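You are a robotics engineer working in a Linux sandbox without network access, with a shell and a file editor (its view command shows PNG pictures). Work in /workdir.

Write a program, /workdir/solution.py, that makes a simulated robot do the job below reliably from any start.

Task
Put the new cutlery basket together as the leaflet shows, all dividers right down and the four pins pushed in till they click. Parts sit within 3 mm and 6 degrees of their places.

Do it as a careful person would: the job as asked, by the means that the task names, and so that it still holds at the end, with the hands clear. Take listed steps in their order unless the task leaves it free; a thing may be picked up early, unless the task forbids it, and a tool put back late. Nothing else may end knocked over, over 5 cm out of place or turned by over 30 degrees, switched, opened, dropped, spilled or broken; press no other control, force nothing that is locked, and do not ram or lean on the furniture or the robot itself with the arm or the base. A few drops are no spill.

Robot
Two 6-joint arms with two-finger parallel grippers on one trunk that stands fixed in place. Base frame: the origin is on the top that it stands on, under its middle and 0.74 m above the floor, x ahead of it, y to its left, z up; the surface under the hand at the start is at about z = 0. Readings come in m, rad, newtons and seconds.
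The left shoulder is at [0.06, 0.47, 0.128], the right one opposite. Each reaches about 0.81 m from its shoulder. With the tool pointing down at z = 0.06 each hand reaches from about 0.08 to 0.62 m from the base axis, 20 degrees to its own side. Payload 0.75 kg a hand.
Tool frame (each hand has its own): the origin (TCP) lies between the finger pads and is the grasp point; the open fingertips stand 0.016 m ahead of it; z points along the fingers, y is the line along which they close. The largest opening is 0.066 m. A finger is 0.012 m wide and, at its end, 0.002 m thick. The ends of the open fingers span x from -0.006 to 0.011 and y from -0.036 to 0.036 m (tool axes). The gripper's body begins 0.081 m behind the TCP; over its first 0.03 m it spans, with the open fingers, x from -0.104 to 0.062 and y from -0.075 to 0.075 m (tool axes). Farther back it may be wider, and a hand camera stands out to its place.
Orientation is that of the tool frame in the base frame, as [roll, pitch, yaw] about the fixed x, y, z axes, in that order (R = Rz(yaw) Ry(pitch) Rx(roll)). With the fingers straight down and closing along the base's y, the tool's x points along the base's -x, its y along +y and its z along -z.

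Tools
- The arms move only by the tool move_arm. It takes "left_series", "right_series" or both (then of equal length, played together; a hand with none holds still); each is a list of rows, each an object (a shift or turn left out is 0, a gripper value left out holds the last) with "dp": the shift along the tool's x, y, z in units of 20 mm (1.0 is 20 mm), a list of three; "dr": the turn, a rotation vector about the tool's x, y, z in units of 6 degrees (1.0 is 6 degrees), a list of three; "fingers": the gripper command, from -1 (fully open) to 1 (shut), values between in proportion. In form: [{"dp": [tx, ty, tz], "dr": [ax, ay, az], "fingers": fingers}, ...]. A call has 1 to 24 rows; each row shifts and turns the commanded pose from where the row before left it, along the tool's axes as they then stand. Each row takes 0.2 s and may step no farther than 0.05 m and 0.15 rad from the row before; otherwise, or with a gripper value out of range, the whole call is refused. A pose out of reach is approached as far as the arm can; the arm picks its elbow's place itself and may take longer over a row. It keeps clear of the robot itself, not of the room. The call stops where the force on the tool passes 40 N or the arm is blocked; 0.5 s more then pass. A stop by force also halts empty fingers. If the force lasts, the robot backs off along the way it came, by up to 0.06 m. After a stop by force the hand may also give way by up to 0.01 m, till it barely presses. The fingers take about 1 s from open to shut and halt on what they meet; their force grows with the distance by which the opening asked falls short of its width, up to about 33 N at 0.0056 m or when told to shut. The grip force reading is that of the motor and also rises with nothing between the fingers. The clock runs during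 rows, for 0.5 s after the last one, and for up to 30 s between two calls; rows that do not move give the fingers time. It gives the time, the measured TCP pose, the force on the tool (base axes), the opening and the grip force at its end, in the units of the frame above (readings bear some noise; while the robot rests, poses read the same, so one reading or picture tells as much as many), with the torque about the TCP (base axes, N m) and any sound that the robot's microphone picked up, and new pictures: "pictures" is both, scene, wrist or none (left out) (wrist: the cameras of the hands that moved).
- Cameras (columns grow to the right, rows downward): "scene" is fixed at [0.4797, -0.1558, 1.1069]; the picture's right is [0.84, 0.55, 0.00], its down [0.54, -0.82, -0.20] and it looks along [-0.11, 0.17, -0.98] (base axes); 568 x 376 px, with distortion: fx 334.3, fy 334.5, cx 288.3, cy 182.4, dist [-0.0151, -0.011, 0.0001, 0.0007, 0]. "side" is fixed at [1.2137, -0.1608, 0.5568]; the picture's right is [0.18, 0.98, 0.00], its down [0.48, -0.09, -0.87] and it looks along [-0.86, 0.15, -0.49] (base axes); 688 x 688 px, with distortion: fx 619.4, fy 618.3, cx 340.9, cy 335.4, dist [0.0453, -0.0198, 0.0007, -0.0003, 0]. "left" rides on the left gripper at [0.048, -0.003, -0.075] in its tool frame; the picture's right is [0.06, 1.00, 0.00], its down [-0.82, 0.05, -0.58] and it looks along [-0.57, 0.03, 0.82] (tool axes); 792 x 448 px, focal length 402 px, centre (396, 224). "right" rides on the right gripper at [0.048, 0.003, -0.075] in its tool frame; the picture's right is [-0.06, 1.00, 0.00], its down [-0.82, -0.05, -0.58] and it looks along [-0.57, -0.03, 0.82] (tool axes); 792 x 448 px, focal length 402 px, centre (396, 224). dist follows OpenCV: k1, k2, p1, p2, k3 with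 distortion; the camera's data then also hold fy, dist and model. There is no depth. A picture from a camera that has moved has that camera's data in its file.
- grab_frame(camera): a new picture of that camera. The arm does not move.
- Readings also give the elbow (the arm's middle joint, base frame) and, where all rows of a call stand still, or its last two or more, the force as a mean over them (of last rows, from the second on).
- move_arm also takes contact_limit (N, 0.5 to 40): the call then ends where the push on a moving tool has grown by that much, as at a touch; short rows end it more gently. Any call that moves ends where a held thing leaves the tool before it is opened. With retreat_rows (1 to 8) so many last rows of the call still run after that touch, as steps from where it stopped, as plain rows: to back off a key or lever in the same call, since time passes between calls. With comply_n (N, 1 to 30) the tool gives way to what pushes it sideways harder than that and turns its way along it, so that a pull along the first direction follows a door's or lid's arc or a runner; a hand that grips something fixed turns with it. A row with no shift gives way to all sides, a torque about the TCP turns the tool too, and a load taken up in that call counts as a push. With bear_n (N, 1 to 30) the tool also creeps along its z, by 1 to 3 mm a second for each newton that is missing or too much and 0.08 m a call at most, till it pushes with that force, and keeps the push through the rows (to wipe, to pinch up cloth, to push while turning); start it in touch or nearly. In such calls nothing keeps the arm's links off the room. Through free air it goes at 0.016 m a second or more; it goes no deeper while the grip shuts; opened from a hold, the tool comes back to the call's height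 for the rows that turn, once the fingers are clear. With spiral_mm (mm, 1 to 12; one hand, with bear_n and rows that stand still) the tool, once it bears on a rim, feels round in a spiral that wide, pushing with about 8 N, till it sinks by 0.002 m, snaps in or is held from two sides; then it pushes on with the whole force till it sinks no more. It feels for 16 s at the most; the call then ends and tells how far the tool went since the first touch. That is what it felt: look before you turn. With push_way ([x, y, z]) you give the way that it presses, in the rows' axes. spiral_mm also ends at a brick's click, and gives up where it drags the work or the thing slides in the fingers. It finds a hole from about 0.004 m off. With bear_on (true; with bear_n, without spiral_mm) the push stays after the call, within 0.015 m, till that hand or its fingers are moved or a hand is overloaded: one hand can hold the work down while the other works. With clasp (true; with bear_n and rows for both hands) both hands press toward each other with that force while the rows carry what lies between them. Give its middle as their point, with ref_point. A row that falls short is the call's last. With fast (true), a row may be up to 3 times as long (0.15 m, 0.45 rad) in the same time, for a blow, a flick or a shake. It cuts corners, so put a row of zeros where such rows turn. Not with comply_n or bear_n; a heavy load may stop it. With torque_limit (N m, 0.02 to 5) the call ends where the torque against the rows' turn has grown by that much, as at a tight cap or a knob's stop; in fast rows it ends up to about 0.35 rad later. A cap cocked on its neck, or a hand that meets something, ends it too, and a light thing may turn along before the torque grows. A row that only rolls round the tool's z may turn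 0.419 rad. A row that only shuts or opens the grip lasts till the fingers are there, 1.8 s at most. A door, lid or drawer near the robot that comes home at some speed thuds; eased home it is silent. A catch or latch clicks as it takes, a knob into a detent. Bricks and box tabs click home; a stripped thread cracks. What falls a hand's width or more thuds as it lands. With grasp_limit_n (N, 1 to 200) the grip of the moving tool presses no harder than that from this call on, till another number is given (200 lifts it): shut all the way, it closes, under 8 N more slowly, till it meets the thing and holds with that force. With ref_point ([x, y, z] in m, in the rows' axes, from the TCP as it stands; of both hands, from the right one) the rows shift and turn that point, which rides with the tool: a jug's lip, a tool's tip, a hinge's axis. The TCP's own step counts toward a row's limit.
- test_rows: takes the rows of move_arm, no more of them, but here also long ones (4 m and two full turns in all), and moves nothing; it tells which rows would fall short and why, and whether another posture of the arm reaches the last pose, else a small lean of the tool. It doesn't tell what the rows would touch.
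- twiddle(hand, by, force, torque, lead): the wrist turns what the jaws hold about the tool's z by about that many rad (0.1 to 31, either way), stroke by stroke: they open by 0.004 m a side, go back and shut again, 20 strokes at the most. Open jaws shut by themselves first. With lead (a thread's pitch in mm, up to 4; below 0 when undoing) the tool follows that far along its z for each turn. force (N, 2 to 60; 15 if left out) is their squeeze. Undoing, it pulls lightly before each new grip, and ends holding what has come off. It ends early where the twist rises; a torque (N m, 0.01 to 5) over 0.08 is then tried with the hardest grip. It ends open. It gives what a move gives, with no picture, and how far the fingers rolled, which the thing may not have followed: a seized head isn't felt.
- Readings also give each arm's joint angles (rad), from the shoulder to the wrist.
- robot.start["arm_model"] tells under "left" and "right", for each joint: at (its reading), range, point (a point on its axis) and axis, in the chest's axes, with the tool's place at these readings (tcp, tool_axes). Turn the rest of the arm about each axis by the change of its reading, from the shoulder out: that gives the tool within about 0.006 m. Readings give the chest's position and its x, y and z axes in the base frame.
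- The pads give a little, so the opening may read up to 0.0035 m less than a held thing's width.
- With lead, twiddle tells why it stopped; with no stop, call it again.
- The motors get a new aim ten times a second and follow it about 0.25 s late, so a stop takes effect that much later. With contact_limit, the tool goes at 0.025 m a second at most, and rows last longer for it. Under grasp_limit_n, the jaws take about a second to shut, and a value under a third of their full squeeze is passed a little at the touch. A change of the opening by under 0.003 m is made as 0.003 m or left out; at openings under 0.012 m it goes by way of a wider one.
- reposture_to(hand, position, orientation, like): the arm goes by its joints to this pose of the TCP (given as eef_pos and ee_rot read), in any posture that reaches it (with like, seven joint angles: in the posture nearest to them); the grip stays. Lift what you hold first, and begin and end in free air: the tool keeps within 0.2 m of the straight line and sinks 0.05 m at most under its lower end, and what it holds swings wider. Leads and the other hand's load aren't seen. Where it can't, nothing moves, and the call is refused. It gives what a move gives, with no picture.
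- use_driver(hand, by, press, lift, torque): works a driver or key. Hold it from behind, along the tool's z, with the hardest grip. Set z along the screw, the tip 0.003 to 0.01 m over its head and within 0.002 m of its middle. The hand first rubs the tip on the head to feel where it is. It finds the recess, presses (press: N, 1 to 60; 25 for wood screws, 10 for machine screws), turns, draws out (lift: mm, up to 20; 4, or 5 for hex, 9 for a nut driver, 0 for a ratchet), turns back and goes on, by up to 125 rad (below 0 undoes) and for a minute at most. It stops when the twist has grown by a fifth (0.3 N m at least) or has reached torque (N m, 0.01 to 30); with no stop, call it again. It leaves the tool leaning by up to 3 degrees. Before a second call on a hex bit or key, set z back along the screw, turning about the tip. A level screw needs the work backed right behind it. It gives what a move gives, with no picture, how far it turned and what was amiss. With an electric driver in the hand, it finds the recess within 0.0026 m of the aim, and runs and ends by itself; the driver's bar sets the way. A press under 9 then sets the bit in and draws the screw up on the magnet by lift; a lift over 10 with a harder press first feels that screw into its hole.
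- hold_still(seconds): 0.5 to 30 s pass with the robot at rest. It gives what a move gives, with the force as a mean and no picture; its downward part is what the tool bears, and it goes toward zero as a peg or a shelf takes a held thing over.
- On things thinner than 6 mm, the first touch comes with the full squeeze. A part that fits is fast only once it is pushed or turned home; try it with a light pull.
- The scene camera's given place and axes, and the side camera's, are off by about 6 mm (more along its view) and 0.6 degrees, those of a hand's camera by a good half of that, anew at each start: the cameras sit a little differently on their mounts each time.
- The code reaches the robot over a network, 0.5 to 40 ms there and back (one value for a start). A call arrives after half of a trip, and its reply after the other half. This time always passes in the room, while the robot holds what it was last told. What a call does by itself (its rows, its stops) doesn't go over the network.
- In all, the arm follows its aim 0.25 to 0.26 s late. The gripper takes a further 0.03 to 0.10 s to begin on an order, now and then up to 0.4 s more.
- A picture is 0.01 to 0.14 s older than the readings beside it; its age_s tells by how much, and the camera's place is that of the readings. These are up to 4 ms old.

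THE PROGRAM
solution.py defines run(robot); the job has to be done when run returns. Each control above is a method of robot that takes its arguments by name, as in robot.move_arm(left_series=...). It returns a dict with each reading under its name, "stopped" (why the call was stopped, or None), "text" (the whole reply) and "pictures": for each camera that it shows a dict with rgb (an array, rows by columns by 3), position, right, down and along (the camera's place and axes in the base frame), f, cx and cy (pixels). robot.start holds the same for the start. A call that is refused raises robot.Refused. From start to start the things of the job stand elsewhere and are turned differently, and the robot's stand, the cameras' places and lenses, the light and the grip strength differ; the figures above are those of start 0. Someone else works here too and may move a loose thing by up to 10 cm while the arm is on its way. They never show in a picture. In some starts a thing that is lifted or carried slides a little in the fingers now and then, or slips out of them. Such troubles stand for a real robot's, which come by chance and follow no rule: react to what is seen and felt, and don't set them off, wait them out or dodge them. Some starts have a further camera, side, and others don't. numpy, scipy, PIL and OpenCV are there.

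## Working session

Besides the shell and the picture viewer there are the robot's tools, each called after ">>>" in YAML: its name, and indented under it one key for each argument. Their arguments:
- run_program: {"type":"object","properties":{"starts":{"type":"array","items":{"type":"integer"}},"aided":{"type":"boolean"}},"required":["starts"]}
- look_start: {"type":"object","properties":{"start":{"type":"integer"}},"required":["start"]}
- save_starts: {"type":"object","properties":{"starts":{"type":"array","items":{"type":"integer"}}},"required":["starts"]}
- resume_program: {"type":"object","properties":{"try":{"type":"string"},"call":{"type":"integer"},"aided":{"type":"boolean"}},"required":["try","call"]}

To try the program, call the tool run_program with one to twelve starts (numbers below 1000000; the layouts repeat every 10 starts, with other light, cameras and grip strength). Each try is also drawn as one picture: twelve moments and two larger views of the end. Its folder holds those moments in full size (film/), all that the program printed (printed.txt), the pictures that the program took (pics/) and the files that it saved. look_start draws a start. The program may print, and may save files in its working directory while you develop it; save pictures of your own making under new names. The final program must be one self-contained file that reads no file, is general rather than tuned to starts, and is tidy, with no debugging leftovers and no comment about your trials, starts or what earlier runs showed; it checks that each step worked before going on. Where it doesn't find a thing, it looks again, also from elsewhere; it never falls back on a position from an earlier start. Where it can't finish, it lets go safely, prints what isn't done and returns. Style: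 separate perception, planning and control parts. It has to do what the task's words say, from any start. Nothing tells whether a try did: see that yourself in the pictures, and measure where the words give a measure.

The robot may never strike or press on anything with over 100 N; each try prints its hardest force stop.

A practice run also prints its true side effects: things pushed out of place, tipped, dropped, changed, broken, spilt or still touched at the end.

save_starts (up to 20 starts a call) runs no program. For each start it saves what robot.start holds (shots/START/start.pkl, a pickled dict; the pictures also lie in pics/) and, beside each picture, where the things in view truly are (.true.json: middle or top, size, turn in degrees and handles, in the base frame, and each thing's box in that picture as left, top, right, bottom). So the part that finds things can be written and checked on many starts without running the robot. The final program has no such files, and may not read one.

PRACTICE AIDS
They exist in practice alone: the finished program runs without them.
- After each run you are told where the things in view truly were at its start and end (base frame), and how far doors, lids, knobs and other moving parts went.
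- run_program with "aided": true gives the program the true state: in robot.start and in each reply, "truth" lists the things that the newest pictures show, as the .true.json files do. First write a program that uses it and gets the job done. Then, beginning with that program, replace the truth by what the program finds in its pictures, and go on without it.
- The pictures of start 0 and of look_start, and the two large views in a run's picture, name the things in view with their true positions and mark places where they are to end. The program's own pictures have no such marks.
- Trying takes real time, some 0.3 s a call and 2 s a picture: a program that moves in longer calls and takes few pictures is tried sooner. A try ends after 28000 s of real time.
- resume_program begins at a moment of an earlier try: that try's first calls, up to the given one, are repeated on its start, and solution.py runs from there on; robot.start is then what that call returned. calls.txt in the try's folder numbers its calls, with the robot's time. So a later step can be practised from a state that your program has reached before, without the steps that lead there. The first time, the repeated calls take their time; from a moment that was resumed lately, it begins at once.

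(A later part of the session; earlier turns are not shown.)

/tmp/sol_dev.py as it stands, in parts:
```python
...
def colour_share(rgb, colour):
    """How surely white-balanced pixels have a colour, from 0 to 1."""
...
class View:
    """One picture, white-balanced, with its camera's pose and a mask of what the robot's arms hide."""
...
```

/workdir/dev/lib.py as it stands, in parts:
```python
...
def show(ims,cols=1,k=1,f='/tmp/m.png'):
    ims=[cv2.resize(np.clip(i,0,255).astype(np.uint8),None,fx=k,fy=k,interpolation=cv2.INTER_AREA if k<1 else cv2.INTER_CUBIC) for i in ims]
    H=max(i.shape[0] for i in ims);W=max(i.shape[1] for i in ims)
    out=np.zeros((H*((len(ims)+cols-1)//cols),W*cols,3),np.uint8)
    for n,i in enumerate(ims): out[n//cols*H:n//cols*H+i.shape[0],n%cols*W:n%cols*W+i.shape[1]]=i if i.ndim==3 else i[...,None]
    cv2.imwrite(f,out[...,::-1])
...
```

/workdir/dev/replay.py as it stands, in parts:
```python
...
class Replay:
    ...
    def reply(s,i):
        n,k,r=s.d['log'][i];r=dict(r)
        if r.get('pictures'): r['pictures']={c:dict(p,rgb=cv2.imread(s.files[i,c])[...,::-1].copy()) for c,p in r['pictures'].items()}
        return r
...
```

```bash
cd /workdir && cat dev/src/50_job.py; cat dev/build.py dev/sum.py
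```

```text
class Insertion:
    """Brings the part in a hand to its seat, lowers it in and lets go, while the other hand's camera looks on."""
    HOVER, ATTEMPTS = 6, 6
    CARRIED, MOVED, TOUCHED = spread((2, 0.3, 2), (1, 3, 0.5)), spread((0.3, 0.1, 0.3), (0.1, 0.3, 0.1)), \
        spread((1, 0.3, 1), (1, 2, 0.5))  # how far the part may have shifted in the fingers

    def __init__(self, job, hand, part, seat):
        self.belief, self.planner, self.crew, self.scout = job.belief, job.planner, job.crew, job.scout
        self.hand, self.part, self.arm = hand, part, job.crew.arms[hand]
        self.handling, self.observer = HANDLING[part.shape.name], None
        self.seat = seat @ self.planner.seat_turn(hand, part, seat, self.belief.relative(hand, part)[0])[1]
        self.first = self.belief.relative(hand, part)[0]  # DEV

    def place(self, height):
        """The pose of the part at a height above its seat."""
        return raised(self.belief.pose(self.planner.basket) @ self.seat, height)

    def tool(self, height):
        return self.place(height) @ self.belief.relative(self.hand, self.part)[0]

    def posture(self, height, aside=np.zeros(3)):
        q = self.arm.link.inverse(pose(aside) @ self.tool(height))
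        if q is None:
            raise Trouble(f"the {self.hand} arm does not reach far enough")
        return q

    def height(self):
        return self.planner.height(self.part, self.seat)

    def nod(self, height):
        """The turn of the shoulder alone that lowers every corner of the part by at least a height."""
        q = self.posture(self.handling.entry)
        corners = self.belief.corners(self.part, self.place(self.handling.entry))
        return np.eye(6)[1] * height / min(abs(self.arm.link.jacobian(q, point)[2, 1]) for point in corners)

    def observe(self, across):
        """Sets the other hand's camera to see the part's entry, and a level direction from the side."""
        corners = self.belief.corners(self.part, self.place(self.handling.entry + self.HOVER))
        self.observer = self.crew.watch([OTHER[self.hand]], corners, [self.posture(self.handling.short)], across=across,
                                        elevation=40, distance=200 if self.part.shape.is_round else 280)

    def line_of_sight(self, hand):
        return self.belief.pose(self.part)[:3, 3] - self.belief.pose((hand, "eye"))[:3, 3]

    def look(self, slip):
        """Measures where the part is in the fingers and over the basket."""
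        if not self.arm.grips(self.handling.width):
            raise Trouble(f"a {self.part.shape.name} has slipped out of the fingers")
        self.belief.loosen(self.part, slip, self.hand)
        if not self.scout.see(self.part, (self.observer, self.hand), spread((8, 0.5, 8), (1, 10, 1)), self.hand):
            self.observe(self.line_of_sight(self.observer or self.hand))
            if not self.scout.see(self.part, (self.observer, self.hand), spread((15, 1, 15), (2, 25, 2)), self.hand):
                raise Trouble(f"the {self.part.shape.name} in the fingers is not to be seen")
        if not self.planner.basket.is_checked:
            raise Trouble("the basket is not where it was")
        note("   off", log(inv(self.seat) @ self.belief.relative(self.part, self.planner.basket)[0]) / spread(1, 1), round(self.doubt(), 1), "hold", log(inv(self.first) @ self.belief.relative(self.hand, self.part)[0]) / spread(1, 1))  # DEV

    def doubt(self):
        """How unsure it is where the part's underside is, sideways and in slacks."""
        at_foot = adjoint(inv(self.handling.foot))[:2] / self.handling.slack[:2, None]
        return np.sqrt(np.linalg.eigvalsh(at_foot @ self.belief.doubt(self.part, self.planner.basket) @ at_foot.T)[-1])

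    def align(self, aside):
        """Sets the part just above its entry, so that a nod of the shoulder takes it in."""
        slack, may_move = self.handling.slack, True
        for number in range(6):
            hover = self.arm.link.forward(self.posture(self.handling.entry - 1, aside) - self.nod(self.HOVER + 1))[0]
            focus = self.belief.relative(self.part, self.hand)[0] @ self.handling.foot
            error = np.linalg.norm(self.arm.error(hover, focus, slack))
            if number and may_move and self.doubt() > 0.8:
                may_move = False
                self.observe(self.line_of_sight(self.observer or self.hand))
            elif number and error < 1.2:
                return
            else:
                if error > 4:
                    self.arm.slide(hover)
                if self.arm.settle(hover, focus, slack) < 1.5 and number and error < 2.5:
                    return
            self.look(self.MOVED)

    def enter(self):
        """Nods the part in and tells whether it has gone in."""
        self.arm.follow([self.belief.angles(self.hand) + self.nod(self.height() - self.handling.entry + 7)], free=False)
        note("   entered", round(self.height() - self.handling.entry, 1))  # DEV
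        self.belief.loosen(self.planner.basket, spread((0.5, 0.5, 0.1), (0.05, 0.05, 0.1)))
        self.look(self.TOUCHED)
        return self.planner.excess(self.part, self.seat)[0] < self.handling.entry - 2

    def lower(self):
        """Slides the part down until it is deep enough or goes no farther."""
        while (before := self.height()) > self.handling.short + 0.5:
            step = min(12, before - self.handling.short + 3)
            self.arm.slide(self.tool(before - step), free=False)
            note("   lowered", round(self.height(), 1), LAST[self.hand + "_force"])  # DEV
            if before - self.height() < 0.3 * step:
                return

    def release(self):
        part, basket, fall = self.part, self.planner.basket, min(self.height(), 10)
        self.belief.attach(part, basket)
        part.is_checked = False
        self.arm.fingers(self.handling.width + 14)
        self.belief.loosen(part, spread((1, 1, 2 + abs(fall)), 1 + part.shape.is_round))
        self.belief.loosen(basket, spread((1, 1, 0.1), (0.05, 0.05, 0.3)))
        self.arm.slide(self.belief.pose(self.hand) @ pose(-APPROACH * Z))
        self.arm.fingers(Arm.FULL_OPENING)
        self.scout.see(part, (self.observer, self.hand), spread((5, 5, 10 + abs(self.height())), 5))
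        note("  seated", log(inv(self.seat) @ self.belief.relative(part, basket)[0]) / spread(1, 1))  # DEV

    def run(self):
        entry = self.handling.entry
        self.crew.go(self.hand, self.tool(entry + 25), self.tool(self.handling.short))
        self.observe(self.line_of_sight(self.hand) if self.part.shape.is_round else self.place(0)[:3, 0])
        self.look(self.CARRIED)
        for attempt in range(self.ATTEMPTS):
            self.align(rot(2.4 * attempt * Z) @ X * (attempt > 1) * 0.4 * attempt)
            if self.enter():
                break
            self.arm.slide(raised(self.belief.pose(self.hand), entry + self.HOVER + 4 - self.height()), free=False)
            self.observe(self.line_of_sight(self.observer or self.hand))
            self.look(self.TOUCHED)
        else:
            raise Trouble(f"a {self.part.shape.name} does not go in")
        try:
            self.lower()
        except Trouble:
            if self.height() > entry - 4:
                raise
        self.release()


class Job:
    """Picks, seats, presses and checks the parts in the leaflet's order."""
    GRIP_SLACK = spread((2.0, 1.3, 2.0), (1.5, 2.5, 1.2))
    RIGHT_DOWN, TOLERANCE = 1.5, 3
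    MOST_FORCE, MOST_PRESSES, MOST_TROUBLES = 31, 6, 8

    def __init__(self, robot):
        self.belief = Belief(robot.start)
        self.planner = Planner(self.belief)
        self.crew = Crew(robot, self.belief, self.planner)
        self.scout = Scout(robot, self.belief, self.planner, self.crew)
        self.origin = self.goal = self.last_seen = None

    def lose(self, part):
        """Forgets a part, to be sought from where it was last."""
        self.last_seen = self.belief.pose(part)[:3, 3]
        self.belief.remove_part(part)

    def pick(self, part, hand, hold):
        """Grips a part and lifts it free."""
        handling, arm, lift = HANDLING[part.shape.name], self.crew.arms[hand], self.planner.lift(part)

        def grip(back=0):
            return self.belief.pose(part) @ hold @ pose(-back * Z)

        self.crew.go(hand, grip(APPROACH), grip(), raised(grip(), lift))
        arm.fingers(Arm.FULL_OPENING)
        if not self.scout.see(part, [hand], spread((10, 10, 1), (1, 1, 5))):
            if not self.scout.inspect(part):
                self.lose(part)
                raise Trouble(f"a {part.shape.name} is not where it was")
            self.crew.go(hand, grip(APPROACH), grip(), raised(grip(), lift))
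        arm.fingers(handling.opening)
        if np.linalg.norm(arm.error(grip(APPROACH), np.eye(4), self.GRIP_SLACK)) > 5:
            arm.slide(grip(APPROACH))
        arm.slide(grip())
        arm.settle(grip(), np.eye(4), self.GRIP_SLACK, 4)
        self.scout.see(part, [hand])
        arm.settle(grip(), np.eye(4), self.GRIP_SLACK, 5)
        arm.fingers(0)
        note("  gripped", round(self.belief.gap[hand], 1), log(inv(hold) @ self.belief.relative(hand, part)[0]) / spread(1, 1))  # DEV
        if not arm.grips(handling.width):
            arm.fingers(handling.opening)
            arm.slide(self.belief.pose(hand) @ pose(-APPROACH * Z))
            raise Trouble(f"the fingers missed a {part.shape.name}")
        self.origin, part.is_checked = self.belief.pose(part), True
        self.belief.attach(part, hand)
        self.belief.loosen(part, spread((0.7, 2, 0.7), (2, 1, 2)), hand)
        self.belief.constrain(hand, part, hold, spread((1e3, 0.3, 1e3), (0.3, 1e3, 0.3)))
        arm.slide(raised(self.belief.pose(hand), lift), free=False)

    def press(self, part, seat):
        """Pushes a part's highest spot down with the shut fingertips. Later presses also lean it to one side."""
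        handling, basket = HANDLING[part.shape.name], self.planner.basket
        spot = max(handling.spots, key=lambda point: carry(self.belief.pose(part), point)[2])
        seat = min((seat @ turn for turn in handling.turns),
                   key=lambda turned: np.linalg.norm(turned - self.belief.relative(part, basket)[0]))
        planned, start = carry(self.belief.pose(basket) @ seat, spot), self.planner.excess(part, seat)[0]
        sideways = rot(2.4 * part.presses * Z) @ X * 3 * (part.presses > 1)
        part.presses += 1
        hand, tool = self.planner.pressing(part, planned, start)
        arm, tip = self.crew.arms[hand], pose(carry(inv(tool), planned))
        note("  press", hand, "tilt", round(np.arccos(-tool[2, 2]) / DEG))  # DEV
        self.crew.go(hand, raised(tool, start + APPROACH), tool)
        self.scout.see(part, [hand])
        arm.fingers(0)
        home = carry(self.belief.pose(basket) @ seat, spot)
        way = carry(self.belief.pose(part), spot) - home

        def line(height):
            """From the spot's home to where it passes a height; a leaning pin comes upright on the way."""
            return np.r_[way[:2] * ramp(height, 10, max(way[2], 11)), height]

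        def aim(shift):
            return pose(home + shift - planned) @ tool

        arm.slide(aim(line(way[2] + 4)))
        arm.settle(aim(line(way[2] + 4)), tip, spread((1.2, 1.2, 3), 4))
        force, clicks, now, trim = 2, arm.clicks, line(way[2] + 4), np.zeros(3)
        with contextlib.suppress(Trouble):
            while arm.clicks == clicks and (handling.short or now[2] > 0.3):
                before, goal = now[2], max(now[2] - 8, -1)
                if force + before - goal > self.MOST_FORCE:
                    break
                arm.push(aim(line(goal) + trim), sideways - force * Z)
                now = (self.belief.pose(hand) @ tip)[:3, 3] - home
                note("   push", round(force), now, LAST[hand + "_force"])  # DEV
                drift = now - line(now[2])
                trim -= 0.7 * (drift - np.clip(drift, -1.5, 1.5))
                force += np.clip(0.6 * (now[2] - goal), 0, 3) + 1.5 * (before - now[2] < 1)
                if now[2] < -5:
                    break
        part.has_clicked |= arm.clicks > clicks
        if part.shape.is_round:
            self.belief.reset(part, basket, raised(seat, np.clip(now[2], 0, way[2])), spread((1, 1, 2), 1))
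        else:
            self.belief.loosen(part, spread((1, 1, start), (1, 3, 0.5)))
        self.belief.loosen(basket, spread((1, 1, 0.1), (0.05, 0.05, 0.3)))
        part.is_checked = False
        arm.slide(raised(self.belief.pose(hand), APPROACH), free=False)
        arm.fingers(Arm.FULL_OPENING)
        self.scout.see(part, [hand], spread((3, 3, 6 + start / 2), 3))
        note("  pressed", way, np.array(self.planner.excess(part, seat)))  # DEV

    def is_home(self, part, seat, tolerance):
        """Whether a part is right down in its seat and, if it is one that clicks, has clicked."""
        if HANDLING[part.shape.name].short:
            return part.has_clicked and self.planner.height(part, seat) < 2 * self.TOLERANCE
        return self.planner.excess(part, seat)[0] < tolerance

    def advance(self, handling):
        """Does the next thing that a step of the leaflet needs; tells whether there was any."""
        basket, parts = self.planner.basket, self.belief.of_shape(handling.shape)
        if basket is None or not (basket.is_checked or self.scout.inspect(basket)):
            self.scout.survey()
            return True
        for part in parts:
            if part.parent in HANDS:
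                Insertion(self, part.parent, part, self.goal).run()
                return True
            if part.parent is basket and not part.is_checked and not self.scout.inspect(part):
                self.lose(part)
                raise Trouble(f"a {part.shape.name} is not where it was put")
        occupants = [self.planner.occupant(handling, seat) for seat in handling.seats]
        for part, seat in zip(occupants, handling.seats):
            if part and not self.is_home(part, seat, self.TOLERANCE if part.presses else self.RIGHT_DOWN):
                if part.presses < self.MOST_PRESSES:
                    self.press(part, seat)
                    return True
                if not handling.short:
                    raise Trouble(f"a {part.shape.name} does not go right down")
        seats = [seat for part, seat in zip(occupants, handling.seats) if part is None]
        if not seats:
            return False
        if len(parts) < len(handling.seats):
            self.scout.find(self.belief.pose(basket)[:3, 3] if self.last_seen is None else self.last_seen)
        loose = [part for part in self.belief.of_shape(handling.shape) if part not in occupants]
        if not loose:
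            raise Trouble(f"a {handling.shape.name} was not found")
        movable = [] if handling.short else list(filter(None, occupants))
        part, hand, hold, self.goal = self.planner.next_transfer(loose, movable, seats)
        note(part.shape.name, hand, where(self.belief.pose(part)), "->", self.goal[:2, 3], "tilt", round(np.arccos(-hold[2, 2]) / DEG))  # DEV
        self.pick(part, hand, hold)
        return True

    def recover(self):
        """Raises both hands clear of the work, and forgets a part that they have lost."""
        for hand, arm in self.crew.arms.items():
            part = self.belief.held(hand)
            if part and not arm.grips(HANDLING[part.shape.name].width):
                self.lose(part)
            with contextlib.suppress(Trouble):
                if self.belief.pose(hand)[2, 3] < 220:
                    arm.slide(raised(self.belief.pose(hand), 30), free=False)
        for hand, arm in self.crew.arms.items():
            with contextlib.suppress(Trouble):
                self.crew.rest(hand)
                if not self.belief.held(hand):
                    arm.fingers(Arm.FULL_OPENING)

    def build(self, handling):
        """Does one step of the leaflet, trying again what goes wrong; tells whether it is done."""
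        troubles = 0
        for _ in range(60):
            checkpoint(self, handling)  # DEV
            try:
                if not self.advance(handling):
                    return True
            except Trouble as trouble:
                print(f"Trouble: {trouble}.")
                note("TROUBLE", trouble)  # DEV
                troubles += 1
                self.planner.leaflet_margin += 6 * isinstance(trouble, Brushed)
                self.recover()
                if troubles == self.MOST_TROUBLES:
                    break
        return False

    def put_back(self, hand):
        """Sets a part that cannot be seated down where it was taken from."""
        part, arm = self.belief.held(hand), self.crew.arms[hand]
        handling, tool = HANDLING[part.shape.name], self.origin @ self.belief.relative(hand, part)[0]
        self.crew.go(hand, raised(tool, handling.entry + 15), tool)
        arm.settle(raised(tool, handling.entry + 15), np.eye(4), self.GRIP_SLACK / 2)
        arm.slide(tool, free=False)
        self.belief.attach(part, None)
        arm.fingers(handling.opening)
        arm.slide(self.belief.pose(hand) @ pose(-APPROACH * Z))

    def unfinished(self):
        """How many parts of each kind are not home."""
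        return {step.shape.name: sum(
            self.planner.basket is None or not (part := self.planner.occupant(step, seat))
            or not self.is_home(part, seat, self.TOLERANCE) for seat in step.seats) for step in STEPS}

    def work(self):
        for handling in STEPS:
            if not self.build(handling):
                break
        for hand in filter(self.belief.held, HANDS):
            with contextlib.suppress(Trouble):
                self.put_back(hand)
        self.recover()
        left = [f"{count} x {name}" for name, count in self.unfinished().items() if count]
        print("Not in place: " + ", ".join(left) + "." if left else "The basket is put together; all four pins clicked.")


def run(robot):
    return dev_run(robot)  # DEV
    Job(robot).work()
import glob,sys,re,os
D=os.path.dirname(os.path.abspath(__file__))
def source(dev=True):
    out=[]
    for f in sorted(glob.glob(D+'/src/*.py')):
        if 'dev' in os.path.basename(f) and not dev: continue
        s=open(f).read().strip('\n')
        if not dev:
            s='\n'.join(l for l in s.split('\n') if not l.rstrip().endswith('# DEV')).strip('\n')
            s=re.sub(r'\n\n\n+(?= )','\n\n',s);s=re.sub(r'\n{4,}','\n\n\n',s)
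        out.append(s)
    return '\n\n\n'.join(out)+'\n'
if __name__=='__main__':
    open(D+'/../solution.py','w').write(source('final' not in sys.argv)+''.join('\n\n'+open(a).read() for a in sys.argv[1:] if a.endswith('.py')))
"""short summary of runs: python3 dev/sum.py 14 15"""
import sys,glob,re
for d in sorted(sum([glob.glob('/workdir/runs/%s*'%(n if '_' in n else '%03d_'%int(n))) for n in sys.argv[1:]],[])):
    L=open(d+'/notes.txt').read().split('\n');print('==',d[-16:])
    line=''
    for l in L:
        w=l.split(None,1)
        if len(w)<2: continue
        t=w[1]
        if re.match(r'(long|short|post|rim|pin).* (left|right) .*->',t):
            if line: print(line)
            m=re.match(r'(\w\w).* (l|r)(?:eft|ight) \((-?\d+),(-?\d+).*\[\s*(-?\d+)\S*\s+(-?\d+).*tilt (\d+)',t);line='%s %s %s %s,%s>%s,%s t%s '%((w[0],)+m.groups())
        elif t.startswith('entered'): line+=' e'+t.split()[1]
        elif t.startswith('off'): line+='.'
        elif t.startswith('seated'): line+=' S'+re.sub(r'\s+',' ',t[7:])
        elif t.startswith('press '): line+=' P'+t[6]+t.split()[-1]
        elif t.startswith('push'): f=t.split()[1]
        elif t.startswith('pressed'): line+=' f'+f+' '+re.sub(r'\s+',' ',t[t.rindex('['):])
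        elif 'TROUBLE' in t or ('!!' in t and 'snap' not in t) or 'Error' in t: line+='\n    '+w[0]+' '+t[:170]+'\n   '
    print(line)
```

```bash
cd /workdir && cat dev/replay.py dev/lib.py dev/t3.py; python3 dev/sum.py 15 | cut -c1-200 | head -90
```

```text
"""usage: from replay import *; job=replay('006_start3', upto=..., frm=checkpoint)"""
import os;os.environ['REPLAY']='1'
from lib import *
import glob
S=sol_dev
class End(BaseException): pass
class Replay:
    class Refused(Exception): pass
    def __init__(s,run,first=0,upto=10**9):
        s.d=pickle.load(open(f'/workdir/runs/{run}/log.pkl','rb'));s.start=s.d['start'];s.n=first;s.upto=upto
        files=sorted(f for f in glob.glob(f'/workdir/runs/{run}/pics/*.png') if not os.path.basename(f).startswith('000_'))
        idx=[(i,c) for i,(n,k,r) in enumerate(s.d['log']) for c in sorted(r.get('pictures') or {})]
        s.files=dict(zip(idx,files[len(files)-len(idx):]))
    def reply(s,i):
        n,k,r=s.d['log'][i];r=dict(r)
        if r.get('pictures'): r['pictures']={c:dict(p,rgb=cv2.imread(s.files[i,c])[...,::-1].copy()) for c,p in r['pictures'].items()}
        return r
    def __getattr__(s,name):
        def call(**kw):
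            if s.n>=min(s.upto,len(s.d['log'])): raise End()
            n,k,r=s.d['log'][s.n]
            if n!=name or k.keys()!=kw.keys(): print('replay diverged at',s.n,n,name);raise End()
            s.n+=1;return s.reply(s.n-1)
        return call
def load(run,check):
    R=Replay(run);first,data=R.d['check'][check];R.n=first;rob=Logged(R);S.LOG[:]=R.d['log'][:first]
    return loads(data,rob),R
def replay(run,upto=10**9,frm=None):
    if frm is None: R=Replay(run);S.LOG[:]=[];job=Job(Logged(R))
    else: job,R=load(run,frm)
    R.upto=upto
    try: job.work()
    except End: pass
    except Exception: traceback.print_exc(limit=-3)
    return job
import sys,pickle,time,os;os.environ.setdefault("LOUD","1");sys.path.insert(0,'/workdir/dev')
import build
open('/tmp/sol_dev.py','w').write(build.source());sys.path.insert(0,'/tmp')
from sol_dev import *
import sol_dev
np.set_printoptions(precision=2,suppress=True,linewidth=180)
BF=pose((350,-46,12),135*DEG*Z)   # true basket frame
def Bp(x,y,z,yaw=0): return BF@pose((x,y,z-12),yaw*DEG*Z)
def toB(T): l=log(inv(BF)@T);return np.r_[l[:3]+[0,0,12],l[3:]/DEG]
def show(ims,cols=1,k=1,f='/tmp/m.png'):
    ims=[cv2.resize(np.clip(i,0,255).astype(np.uint8),None,fx=k,fy=k,interpolation=cv2.INTER_AREA if k<1 else cv2.INTER_CUBIC) for i in ims]
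    H=max(i.shape[0] for i in ims);W=max(i.shape[1] for i in ims)
    out=np.zeros((H*((len(ims)+cols-1)//cols),W*cols,3),np.uint8)
    for n,i in enumerate(ims): out[n//cols*H:n//cols*H+i.shape[0],n%cols*W:n%cols*W+i.shape[1]]=i if i.ndim==3 else i[...,None]
    cv2.imwrite(f,out[...,::-1])
def overlay(tr,view,k=1,parts=None,gain=1.0):
    im=np.clip(view.rgb*gain,0,255).astype(np.uint8).copy()
    e=cv2.morphologyEx(view.free,cv2.MORPH_GRADIENT,np.ones((2,2),np.uint8))>0;im[e]=(90,90,255)
    if k!=1: im=cv2.resize(im,None,fx=k,fy=k,interpolation=cv2.INTER_CUBIC)
    sc=tr.scene(view)
    for p in parts or tr.belief.parts:
        T=tr.belief.relative(p,(view.hand,'eye'))[0]
        pts,px,n,_=outline(view,p,T,sc)
        if not len(px): continue
        a=edge_clues(view,p,T,sc,np.zeros((6,6))).agreement(np.zeros(6),1.2).max(1)
        if p.shape is BASKET:
            h=open_holes(view,T,sc);c=hole_clues(view,T,sc)
            if len(c.slopes): px=np.vstack([px,view.pixels(carry(T,h))]);a=np.r_[a,c.agreement(np.zeros(6),1.2).max(1).reshape(2,-1).min(0)]
        for u,w in zip(px,a): cv2.circle(im,tuple((((u+.5)*k-.5)*8).astype(int)),8,(0,255,255) if w>.4 else (255,0,255),-1,cv2.LINE_AA,3)
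    return im
def known(b,s=3):
    sg=[s,s,.3,.005,.005,.02]
    for x in (-190,-232,-274): b.add_part(LONG,Bp(x,-30,37,90),sg)
    for x in (-316,-358,-400): b.add_part(SHORT,Bp(x,-30,37,90),sg)
    for x,y in ((260,-78),(260,17),(336,-77),(336,18)): b.add_part(POST,Bp(x,y,37),sg)
    b.add_part(RIM,Bp(298,-30,22,90),sg)
    for x in (-90,-30,30,90): b.add_part(PIN,Bp(x,-165,56),[s,s,.5,.02,.02,.01])
def section(v,o,a,b,ra,rb,k=8,step=5,gain=1.):
    # picture of plane o + s*a + t*b (B coords), with grid
    S,T=np.meshgrid(np.arange(ra[0],ra[1],1/k),np.arange(rb[1],rb[0],-1/k))
    P=np.array(o,float)-[0,0,12]+S[...,None]*np.array(a)+T[...,None]*np.array(b)
    im=(v.sample(v.rgb,v.pixels(carry(inv(v.frame)@BF,P)))*gain).clip(0,255).astype(np.uint8).copy()
    for s in np.arange(np.ceil(ra[0]/step)*step,ra[1],step):
        u=int(round((s-ra[0])*k));im[::5,min(u,im.shape[1]-1)]=(255,0,255)
        if s%(2*step)==0: cv2.putText(im,'%g'%s,(u+2,10),0,.4,(255,255,255),1)
    for t in np.arange(np.ceil(rb[0]/step)*step,rb[1],step):
        w=min(int(round((rb[1]-t)*k)),im.shape[0]-1);im[w,::5]=(255,0,255)
        if t%(2*step)==0: cv2.putText(im,'%g'%t,(0,w-2),0,.4,(255,255,255),1)
    return im
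def bestviews(V,pt,nrm,n=2):
    c=Bp(*pt)[:3,3];w=BF[:3,:3]@np.array(nrm,float);R=[]
    for i,v in enumerate(V):
        d=v.frame[:3,3]-c
        if v.shows(carry(inv(v.frame),c+block((-6,6),(-6,6),(-6,6)))).all(): R.append((-(unit(d)@w)/np.linalg.norm(d),i))
    return [i for s,i in sorted(R)[:n]]
from lib import *
import json
os.environ['LOUD']=''
def world(n):
    s=pickle.load(open(f'/workdir/shots/{n}/start.pkl','rb'));b=Belief(s);V=[View(s['pictures']['scene'])]
    V[0].mask_arms(b);T=find_basket(V);F=find_leaflet(V,T)
    F=pose(BF[:3,3]-T[:3,3])@F
    P=Planner(b);P.basket=b.add_part(BASKET,BF,[.1]*3+[.001]*3);known(b);P.fixtures.append((Part(LEAFLET),F))
    return s,b,P,F
if __name__=='__main__':
  for n in map(int,sys.argv[1:]):
    s,b,P,F=world(n);print('start',n,where(F@inv(LEAFLET_LEAN)))
    for H in STEPS:
        seats=list(H.seats);t=time.time()
        while seats:
            loose=[p for p in b.parts if p.shape is H.shape and p.parent is None]
            R=P.transfers(loose,seats)
            if any(r is None for r in R): print('  none for',[s_[:2,3] for s_,r in zip(seats,R) if r is None])
            R=[r for r in R if r]
            if not R: break
            c,p,h,hold,seat=max(R,key=lambda r:r[0])
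            e,turn=P.seat_turn(h,p,seat,hold);q0=b.links[h].inverse(b.pose(p)@hold);q1=b.links[h].inverse(BF@seat@turn@hold)
            print('  %s %s %s -> %s cost %.1f tilt %.0f'%(H.shape.name[:5],h[0],where(b.pose(p)),seat[:2,3],c,np.degrees(np.arccos(-hold[2,2]))),hold[:2,3],q0,q1)
            b.reset(p,P.basket,seat@turn,[.1]*3+[.001]*3);seats=[x for x in seats if x is not seat]
        print('  t %.1f'%(time.time()-t))
== runs/015_start20
23 lo r -190,-23>0,0 t0 .. e-5.6. S[-0.9 -0.6 -2.1 -0.4 -1.1 0.2]
55 lo l -2,2>0,-51 t10 .. e-8.1. S[ 0.2 0.6 0.3 -0.1 0.1 -0.1]
99 lo r -234,-26>0,0 t0 .. e-5.4. S[-1.1 -1. -2. -0.3 -1.1 0.1]
136 lo r -276,-26>0,51 t10 .. e-6.9. S[-0.3 0.1 -1.8 -0.6 -0.4 0. ]
163 sh r -318,-26>66,0 t10 
    173 !! ['stopped in row 6 (right hand): the held thing left the tool; the commanded pose is now the measured one']
   
    173 TROUBLE the right arm was stopped: stopped in row 6 (right hand): the held thing left the tool; the commanded pose is now the measured one
   
184 sh r -317,-24>66,0 t10 .. e-9.5. S[ 0.7 0.6 -0. 0.1 0. 0. ]
226 sh r -359,-26>0,0 t20 .. e-9.1. S[ 0.6 0.3 0.5 0.1 0. -0.1]
260 sh r -402,-25>-66,0 t30 .. e-9.9. S[-0.2 -0.3 0.1 -0.3 0.1 0. ]
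302 po r 258,18>-135,105 t30 .. e-6.8. S[ 0.4 0.4 0.1 -0.1 0.1 0.2]
338 po r 334,18>-135,-105 t40 .. e-7.0. S[-0.2 1. 0.7 0. -0.2 0.1]
385 po l 334,-77>135,105 t0 .. e-7.4. S[-0.1 -0. -0.7 -0.3 0.6 -0.9]
417 po l 258,-76>135,-105 t0 .. e-6.3. S[ 0.1 -0.1 -0. 0.7 -0.4 -0. ]
448 ri l 296,-29>0,0 t10 .. e-4.7. S[-0.4 -0.4 -0.1 -0.1 -0. 0.1]
485 pi l 88,-163>-135,105 t80 
    502 TROUBLE a pin has slipped out of the fingers
   
    506 !! ['heard: thud']
   
511 pi l 28,-163>-135,105 t80 .... e-5.1. S[-0.8 -1.6 41.8 1.4 -1.1 0.1] Pr0 f10 [0.7 0.7]
568 pi l 20,-138>-135,-105 t60 
    576 TROUBLE a pin is not where it was
   
615 pi l -32,-163>-135,-105 t60 ... e-7.5. S[ 0.5 0.2 47.2 -1.1 1.5 0.1] Pr30 f21 [-0.1 -0.8]
685 pi l -46,-139>135,-105 t30 
    695 TROUBLE a pin is not where it was
   
720 pi l -93,-162>135,-105 t40 
    728 TROUBLE a pin is not where it was
   
777 pi l -82,-162>135,-105 t30 .. e-10.0. S[ 0.3 -0. 46. 0.3 -0.1 0.7] Pl0 f17 [0.1 0. ]
825 pi l -92,-163>135,105 t40 
    832 TROUBLE a pin is not where it was
   
    890 !! ["right hand out of reach, approached as far as the arm can: row 6 (row 6: the arm would meet the robot's body; short by 0.019 m and 0.035 rad)"]
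   
    892 !! ["right hand out of reach, approached as far as the arm can: row 1 (row 1: the arm would meet the robot's body; short by 0.008 m and 0.017 rad)"]
   
    894 !! ["right hand out of reach, approached as far as the arm can: row 1 (row 1: the arm would meet the robot's body; short by 0.006 m and 0.017 rad)"]
   
== runs/015_start24
23 lo r -194,-32>0,0 t0 ... e-6.2. S[-0.4 -0.7 0.3 -0.7 0.2 0. ]
63 lo l -7,-4>0,-51 t10 .. e-8.7. S[ 0.9 -0.2 0. -0.7 0.1 -0.3]
107 lo r -237,-31>0,0 t0 .. e-6.7. S[ 0.2 -0.1 0.1 -0.4 0.1 0. ]
142 lo r -279,-30>0,51 t10 ... e-7.0. S[ 0.4 -0.6 -1.8 -1. -0.8 0.1]
181 sh r -321,-29>66,0 t10 .. e-9.6. S[-0.3 0.3 -0.1 -0.3 -0. 0.2]
212 sh r -363,-30>0,0 t20 .. e-11.2. S[ 0.8 0.6 0.3 0.1 0.1 -0. ]
246 sh r -406,-30>-66,0 t30 .. e-11.1. S[ 1.5 1. 0.4 -0.1 0.1 -0.1]
281 po r 255,14>-135,105 t30 .. e-6.5. S[-0.3 -0.4 0.1 0. -0.2 -0.1]
322 po l 330,-80>-135,-105 t50 .... e1.5.... e2.9.... e-7.3. S[ 0.3 -0.8 -0.3 -0.3 -0.2 -1.2]
404 po l 330,14>135,105 t0 .. e-6.0. S[-0.1 0.4 -0.1 0.4 1.4 -0.2]
440 po l 145,-182>135,-105 t0 .. e-9.0. S[ 0.4 0.2 0. 0.4 0.2 -0.3]
467 ri l 293,-34>0,0 t10 .. e-5.4. S[-0.2 0.2 0.2 -0. -0. -0.1]
513 pi r 24,-168>-135,105 t40 ... e-8.2. S[-1.1 -0.7 47.3 0.3 0.2 -0.2] Pr0 f7 [0.5 0.4]
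569 pi r -36,-167>-135,-105 t40 ... e-2.5. S[ 0.3 -0.4 47.1 0.5 -0.3 -0. ] Pr30 f9 [1.4 0.5]
628 pi l 84,-168>135,105 t10 .. e-6.1. S[ 0.4 0.8 46.7 -0.8 0.6 0.8] Pr0 f17 [ 0. -0.1]
681 pi l -96,-167>135,-105 t40 .. e-8.6. S[ 0.7 0.4 46.6 0.4 0.7 -0.1] Pl0 f7 [0.8 0.7]
```

```bash
cd /workdir && cat dev/mock.py; grep -n "add pin" runs/015_start20/notes.txt; grep -n CHECKPOINT runs/015_start20/notes.txt | tail -12
```

```text
"""kinematic mock to exercise the job's logic: python3 mock.py START [fault...]"""
import os;os.environ['REPLAY']='1';os.environ.setdefault('LOUD','')
from lib import *
S=sol_dev
class Mock:
    class Refused(Exception): pass
    def __init__(s,n,faults):
        s.start=pickle.load(open(f'/workdir/shots/{n}/start.pkl','rb'));s.f=faults;s.n=0
        s.links={h:Linkage(s.start,h) for h in HANDS};s.cmd={h:read_tool(s.start,h) for h in HANDS};s.T=dict(s.cmd);s.gap={h:66. for h in HANDS}
        b=Belief(s.start);known(b);s.things=[[p.shape,b.pose(p),None] for p in b.parts]+[[BASKET,BF,None]];s.heard=None;s.picks=0
    def pose(s,t): return t[1] if t[2] is None else s.T[t[2]]@t[1]
    def reply(s,**k):
        r=dict(stopped=None,text='',pictures={},heard=s.heard);s.heard=None
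        for h in HANDS: r.update({h+'_eef_pos':s.T[h][:3,3]/1e3,h+'_ee_rot':Rotation.from_matrix(s.T[h][:3,:3]).as_euler('xyz'),h+'_finger_gap':s.gap[h]/1e3,h+'_force':[0,0,0]})
        r.update(k);return r
    def settle(s,h):
        L=s.links[h];q=L.inverse(s.cmd[h]);q0=L.inverse(s.T[h]);q=q+Arm.SAG*L.weight_torques(q);band=np.array([4,12,8,3.5,4.5,4.5])*1e-3
        s.T[h]=L.forward(np.clip(q0,q-band,q+band))[0]
        if s.gap[h]==0:
            tip=carry(s.T[h],16*Z)
            for t in s.things:
                if t[0] is PIN and np.hypot(*(t[1][:2,3]-tip[:2]))<12 and t[1][2,3]>94 and tip[2]<t[1][2,3]+44:
                    t[1][2,3]=max(94,tip[2]-44)
                    if t[1][2,3]==94: s.heard='snap'
    def reposture_to(s,hand,position,orientation,like):
        s.cmd[hand]=pose(1e3*np.array(position),Rotation.from_euler('xyz',orientation).as_matrix());s.settle(hand);return s.reply()
    def move_arm(s,**k):
        (h,rows),=[(n[:-7],r) for n,r in k.items()];s.n+=1
        assert 1<=len(rows)<=24
        if s.n in s.f.get('stop',()): s.cmd[h]=s.T[h];return s.reply(stopped='force')
        for r in rows:
            if 'fingers' in r:
                g=(1-r['fingers'])*33;s.gap[h]=g
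                for t in s.things[:-1]:
                    if g>0 and t[2]==h:
                        t[1],t[2]=s.pose(t),None
                        if t[0] is PIN and t[1][2,3]>141: t[1][2,3]=140
                        if t[0] is not PIN: t[1][2,3]=max(t[1][2,3],{RIM:116,POST:87}.get(t[0],42)) if abs(t[1][2,3]-{RIM:116,POST:87}.get(t[0],42))<4 else t[1][2,3]
                    elif g==0 and Solids([(Part(t[0]),s.pose(t))]).distances(s.T[h][None,:3,3]).min()<3:
                        t[1],t[2]=inv(s.T[h])@s.pose(t),h;s.gap[h]=HANDLING[t[0].name].width-1;s.picks+=1;s.was=s.pose(t);s.since=s.n
            else:
                assert np.linalg.norm(r['dp'])<=2.5 and np.linalg.norm(r.get('dr',[0]))*6*DEG<=.15
                s.cmd[h]=s.cmd[h]@pose(20*np.array(r['dp']),6*DEG*np.array(r.get('dr',[0,0,0])));s.settle(h)
        for t in s.things:
            if t[2]==h and s.picks in s.f.get('slip',()) and s.n==s.since+2: t[1],t[2]=raised(s.was,0)@pose((0,0,0)),None;s.gap[h]=0.;s.picks+=100
        if s.picks>100: s.picks-=100;s.f['slip']=[k for k in s.f['slip'] if k!=s.picks]
        if s.n in s.f.get('move',()): s.things[7][1]=pose((0,-70,0))@s.things[7][1] if False else Bp(215,-170,37)
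        return s.reply()
    def grab_frame(s,camera): return s.reply(pictures={camera:s.start['pictures'][camera]})
def patch(M):
    def match(b,part):
        c=[(np.linalg.norm(M.pose(t)[:3,3]-b.pose(part)[:3,3]),k) for k,t in enumerate(M.things) if t[0] is part.shape];d,k=min(c)
        if d>25: return None
        T=M.pose(M.things[k]);return min((T@pose(turn=a*DEG*Z) for a in (range(0,360,2) if part.shape.is_round else (0,180))),key=lambda U:np.linalg.norm((U-b.pose(part))[:3,:3]))
    def fit(s,view,part,start=None):
        b=s.belief
        if not view.shows(carry(b.relative(part,(view.hand,'eye'))[0],part.shape.points[::3])).sum()>4: return None
        T=match(b,part)
        if T is None: return .1
        b.constrain(part,(view.hand,'eye'),inv(M.T[view.hand]@b.mount[view.hand])@T,spread(.3,.2));return .9
    S.Tracker.fit=fit
    def lock(s,view,basket):
        b=s.belief;b.constrain(basket,None,match(b,basket),spread(.1,.01));basket.is_checked=True;return True
    S.Tracker.lock_on=lock
    S.find_standing=lambda shape,view,*a:[M.pose(t).copy() for t in M.things if t[0] is shape and t[2] is None and (view.hand or shape is not POST)]
if __name__=='__main__':
    F={a.split('=')[0]:[int(x) for x in a.split('=')[1].split(',')] for a in sys.argv[2:] if '=' in a}
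    M=Mock(int(sys.argv[1]),F);patch(M);job=dev_run(M)
    os.makedirs('/workdir/runs/999_mock',exist_ok=True);open('/workdir/runs/999_mock/notes.txt','w').write('\n'.join(S.NOTES));print(S.NOTES[-1][-900:],M.n)
28:16  add pin (-24,-150,56|-135) False
29:16  add pin (95,-150,56|-135) False
30:16  add pin (34,-151,56|-135) False
31:16  add pin (-85,-151,56|-135) False
398:511  add pin (-37,-137,56|-135) False
399:511  add pin (20,-138,56|-135) True
465:584  add pin (-161,97,56|-135) False
475:589  add pin (-58,-159,56|-135) False
476:589  add pin (-13,-164,56|-135) False
477:589  add pin (-113,-166,56|-135) False
482:591  add pin (-113,-166,56|-135) False
483:591  add pin (-3,-152,56|-135) False
488:593  add pin (-72,-162,56|-135) False
489:593  add pin (-113,-166,56|-135) False
490:593  add pin (-10,-162,56|-135) False
495:595  add pin (-72,-190,56|-135) False
500:597  add pin (-56,-166,56|-135) False
501:597  add pin (-117,-167,56|-135) False
506:599  add pin (-75,-193,56|-135) False
511:601  add pin (-217,137,56|-135) False
512:601  add pin (-244,138,56|-135) False
513:601  add pin (-288,154,56|-135) False
514:601  add pin (-266,148,56|-135) False
515:601  add pin (-309,169,56|-135) False
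516:601  add pin (-274,162,56|-135) False
521:603  add pin (-203,109,56|-135) False
522:603  add pin (-225,107,56|-135) False
523:603  add pin (-261,113,56|-135) False
524:603  add pin (-118,-186,56|-135) False
525:603  add pin (-77,-147,56|-135) False
530:605  add pin (-75,-195,56|-135) False
531:605  add pin (-58,-201,56|-135) False
532:605  add pin (-69,-212,56|-135) False
537:607  add pin (-58,-164,56|-135) False
538:607  add pin (6,-160,56|-135) False
543:609  add pin (-94,-140,56|-135) False
544:609  add pin (-94,-111,56|-135) False
549:611  add pin (-267,141,56|-135) False
550:611  add pin (-304,150,56|-135) False
551:611  add pin (-285,146,56|-135) False
552:611  add pin (-369,170,56|-135) False
553:611  add pin (-391,184,56|-135) False
554:611  add pin (-387,165,56|-135) False
559:613  add pin (-257,117,56|-135) False
560:613  add pin (-335,119,56|-135) False
561:613  add pin (-280,117,56|-135) False
562:613  add pin (-237,114,56|-135) False
563:613  add pin (-316,128,56|-135) False
564:613  add pin (-307,116,56|-135) False
569:615  add pin (-46,-139,56|-135) True
636:702  add pin (-158,-120,56|-135) False
646:708  add pin (-193,-90,56|-135) False
647:708  add pin (-215,-86,56|-135) False
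648:708  add pin (-171,-90,56|-135) False
653:710  add pin (-203,-103,56|-135) False
654:710  add pin (-225,-104,56|-135) False
655:710  add pin (-185,-99,56|-135) False
660:712  add pin (-216,-99,56|-135) False
661:712  add pin (-113,-165,56|-135) False
662:712  add pin (-198,-103,56|-135) False
663:712  add pin (-130,-171,56|-135) False
668:714  add pin (-79,-159,56|-135) False
669:714  add pin (-218,-106,56|-135) False
670:714  add pin (-240,-106,56|-135) False
671:714  add pin (-285,-106,56|-135) False
676:716  add pin (-116,-131,56|-135) False
677:716  add pin (-75,-192,56|-135) False
678:716  add pin (-59,-199,56|-135) False
687:720  add pin (-93,-162,56|-135) True
705:735  add pin (-158,-120,56|-135) False
715:741  add pin (-222,-88,56|-135) False
716:741  add pin (-113,-165,56|-135) False
717:741  add pin (-200,-86,56|-135) False
718:741  add pin (-241,-85,56|-135) False
723:743  add pin (-114,-136,56|-135) False
724:743  add pin (-77,-192,56|-135) False
725:743  add pin (-103,-181,56|-135) False
730:745  add pin (-77,-189,56|-135) False
735:747  add pin (-230,-82,56|-135) False
736:747  add pin (-116,-160,56|-135) False
737:747  add pin (-210,-85,56|-135) False
738:747  add pin (-134,-156,56|-135) False
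743:749  add pin (-133,-151,56|-135) False
744:749  add pin (-133,-197,56|-135) False
745:749  add pin (-128,-178,56|-135) False
750:751  add pin (-108,-133,56|-135) False
751:751  add pin (-70,-177,56|-135) False
756:753  add pin (-144,75,56|-135) False
757:753  add pin (-155,55,56|-135) False
758:753  add pin (-159,37,56|-135) False
763:755  add pin (-116,-165,56|-135) False
764:755  add pin (-233,-91,56|-135) False
765:755  add pin (-261,-91,56|-135) False
766:755  add pin (-142,-161,56|-135) False
779:761  add pin (-208,116,56|-135) False
780:761  add pin (-229,117,56|-135) False
781:761  add pin (-270,124,56|-135) False
782:761  add pin (-249,114,56|-135) False
783:761  add pin (-294,126,56|-135) False
788:764  add pin (-175,64,56|-135) False
789:764  add pin (-175,-202,56|-135) False
790:764  add pin (-164,75,56|-135) False
791:764  add pin (-168,-175,56|-135) False
792:764  add pin (-189,47,56|-135) False
793:764  add pin (-202,37,56|-135) False
798:766  add pin (-82,-161,56|-135) False
799:766  add pin (-257,-109,56|-135) False
800:766  add pin (-244,144,56|-135) False
801:766  add pin (-80,-160,56|-135) False
814:773  add pin (-253,122,56|-135) False
815:773  add pin (-230,122,56|-135) False
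816:773  add pin (-318,124,56|-135) False
817:773  add pin (-272,124,56|-135) False
818:773  add pin (-319,403,56|-135) False
819:773  add pin (-291,129,56|-135) False
828:777  add pin (-82,-162,56|-135) True
888:839  add pin (-157,-119,56|-135) False
898:845  add pin (-220,-90,56|-135) False
899:845  add pin (-202,-94,56|-135) False
900:845  add pin (-240,-87,56|-135) False
901:845  add pin (-264,-71,56|-135) False
902:845  add pin (-260,-90,56|-135) False
907:847  add pin (-100,-159,56|-135) False
908:847  add pin (-113,-149,56|-135) False
909:847  add pin (-99,-183,56|-135) False
910:847  add pin (-82,-177,56|-135) False
911:847  add pin (-117,-131,56|-135) False
912:847  add pin (-87,-194,56|-135) False
917:849  add pin (-192,-61,56|-135) False
918:849  add pin (-177,-68,56|-135) False
919:849  add pin (-209,-47,56|-135) False
920:849  add pin (-220,-33,56|-135) False
921:849  add pin (-232,-22,56|-135) False
922:849  add pin (-240,-36,56|-135) False
927:851  add pin (-216,-77,56|-135) False
928:851  add pin (-200,-84,56|-135) False
929:851  add pin (-256,-57,56|-135) False
933:852  add pin (-100,-159,56|-135) False
934:852  add pin (-113,-149,56|-135) False
935:852  add pin (-94,-179,56|-135) False
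936:852  add pin (-117,-131,56|-135) False
937:852  add pin (-82,-169,56|-135) False
938:852  add pin (-83,-190,56|-135) False
943:854  add pin (-127,-160,56|-135) False
944:854  add pin (-121,-194,56|-135) False
945:854  add pin (-104,-200,56|-135) False
954:858  add pin (-223,-84,56|-135) False
955:858  add pin (-220,159,56|-135) False
956:858  add pin (-249,-82,56|-135) False
961:860  add pin (204,-205,56|-135) False
962:860  add pin (185,-183,56|-135) False
963:860  add pin (230,-251,56|-135) False
964:860  add pin (214,-218,56|-135) False
969:862  add pin (-240,-78,56|-135) False
970:862  add pin (-261,-77,56|-135) False
971:862  add pin (-281,-74,56|-135) False
972:862  add pin (-327,-64,56|-135) False
981:868  add pin (166,-176,56|-135) False
982:868  add pin (166,-201,56|-135) False
983:868  add pin (186,-238,56|-135) False
984:868  add pin (176,-219,56|-135) False
985:868  add pin (179,-253,56|-135) False
986:868  add pin (200,-249,56|-135) False
995:873  add pin (135,-170,56|-135) False
996:873  add pin (132,-229,56|-135) False
997:873  add pin (137,-191,56|-135) False
998:873  add pin (139,-211,56|-135) False
999:873  add pin (146,-238,56|-135) False
1000:873  add pin (125,-245,56|-135) False
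1013:880  add pin (-265,-84,56|-135) False
1014:880  add pin (-286,-82,56|-135) False
1015:880  add pin (-275,175,56|-135) False
1028:887  add pin (107,-218,56|-135) False
1029:887  add pin (104,-252,56|-135) False
1030:887  add pin (93,-283,56|-135) False
1031:887  add pin (87,-314,56|-135) False
1032:887  add pin (80,-330,56|-135) False
1033:887  add pin (101,-297,56|-135) False
430:550 CHECKPOINT 550 1176s
447:568 CHECKPOINT 568 1246s
463:583 CHECKPOINT 583 1279s
577:626 CHECKPOINT 626 1379s
598:658 CHECKPOINT 658 1447s
617:685 CHECKPOINT 685 1552s
634:701 CHECKPOINT 701 1583s
703:734 CHECKPOINT 734 1651s
836:789 CHECKPOINT 789 1775s
852:807 CHECKPOINT 807 1818s
870:825 CHECKPOINT 825 1887s
886:838 CHECKPOINT 838 1913s
```

```bash
cd /workdir/dev && cat > /tmp/a.py <<'E'
import sys;sys.path.insert(0,'/workdir/dev')
from replay import *
R=Replay('015_start20');ims=[]
for i in (510,600,614,719):
    r=R.reply(i);c,p=next(iter(r['pictures'].items()));v=View(p)
    ims+=[v.rgb,255*colour_share(v.rgb,'red')]
show(ims,2,.8)
E
LOUD= python3 /tmp/a.py
```

```text
(no output)
```

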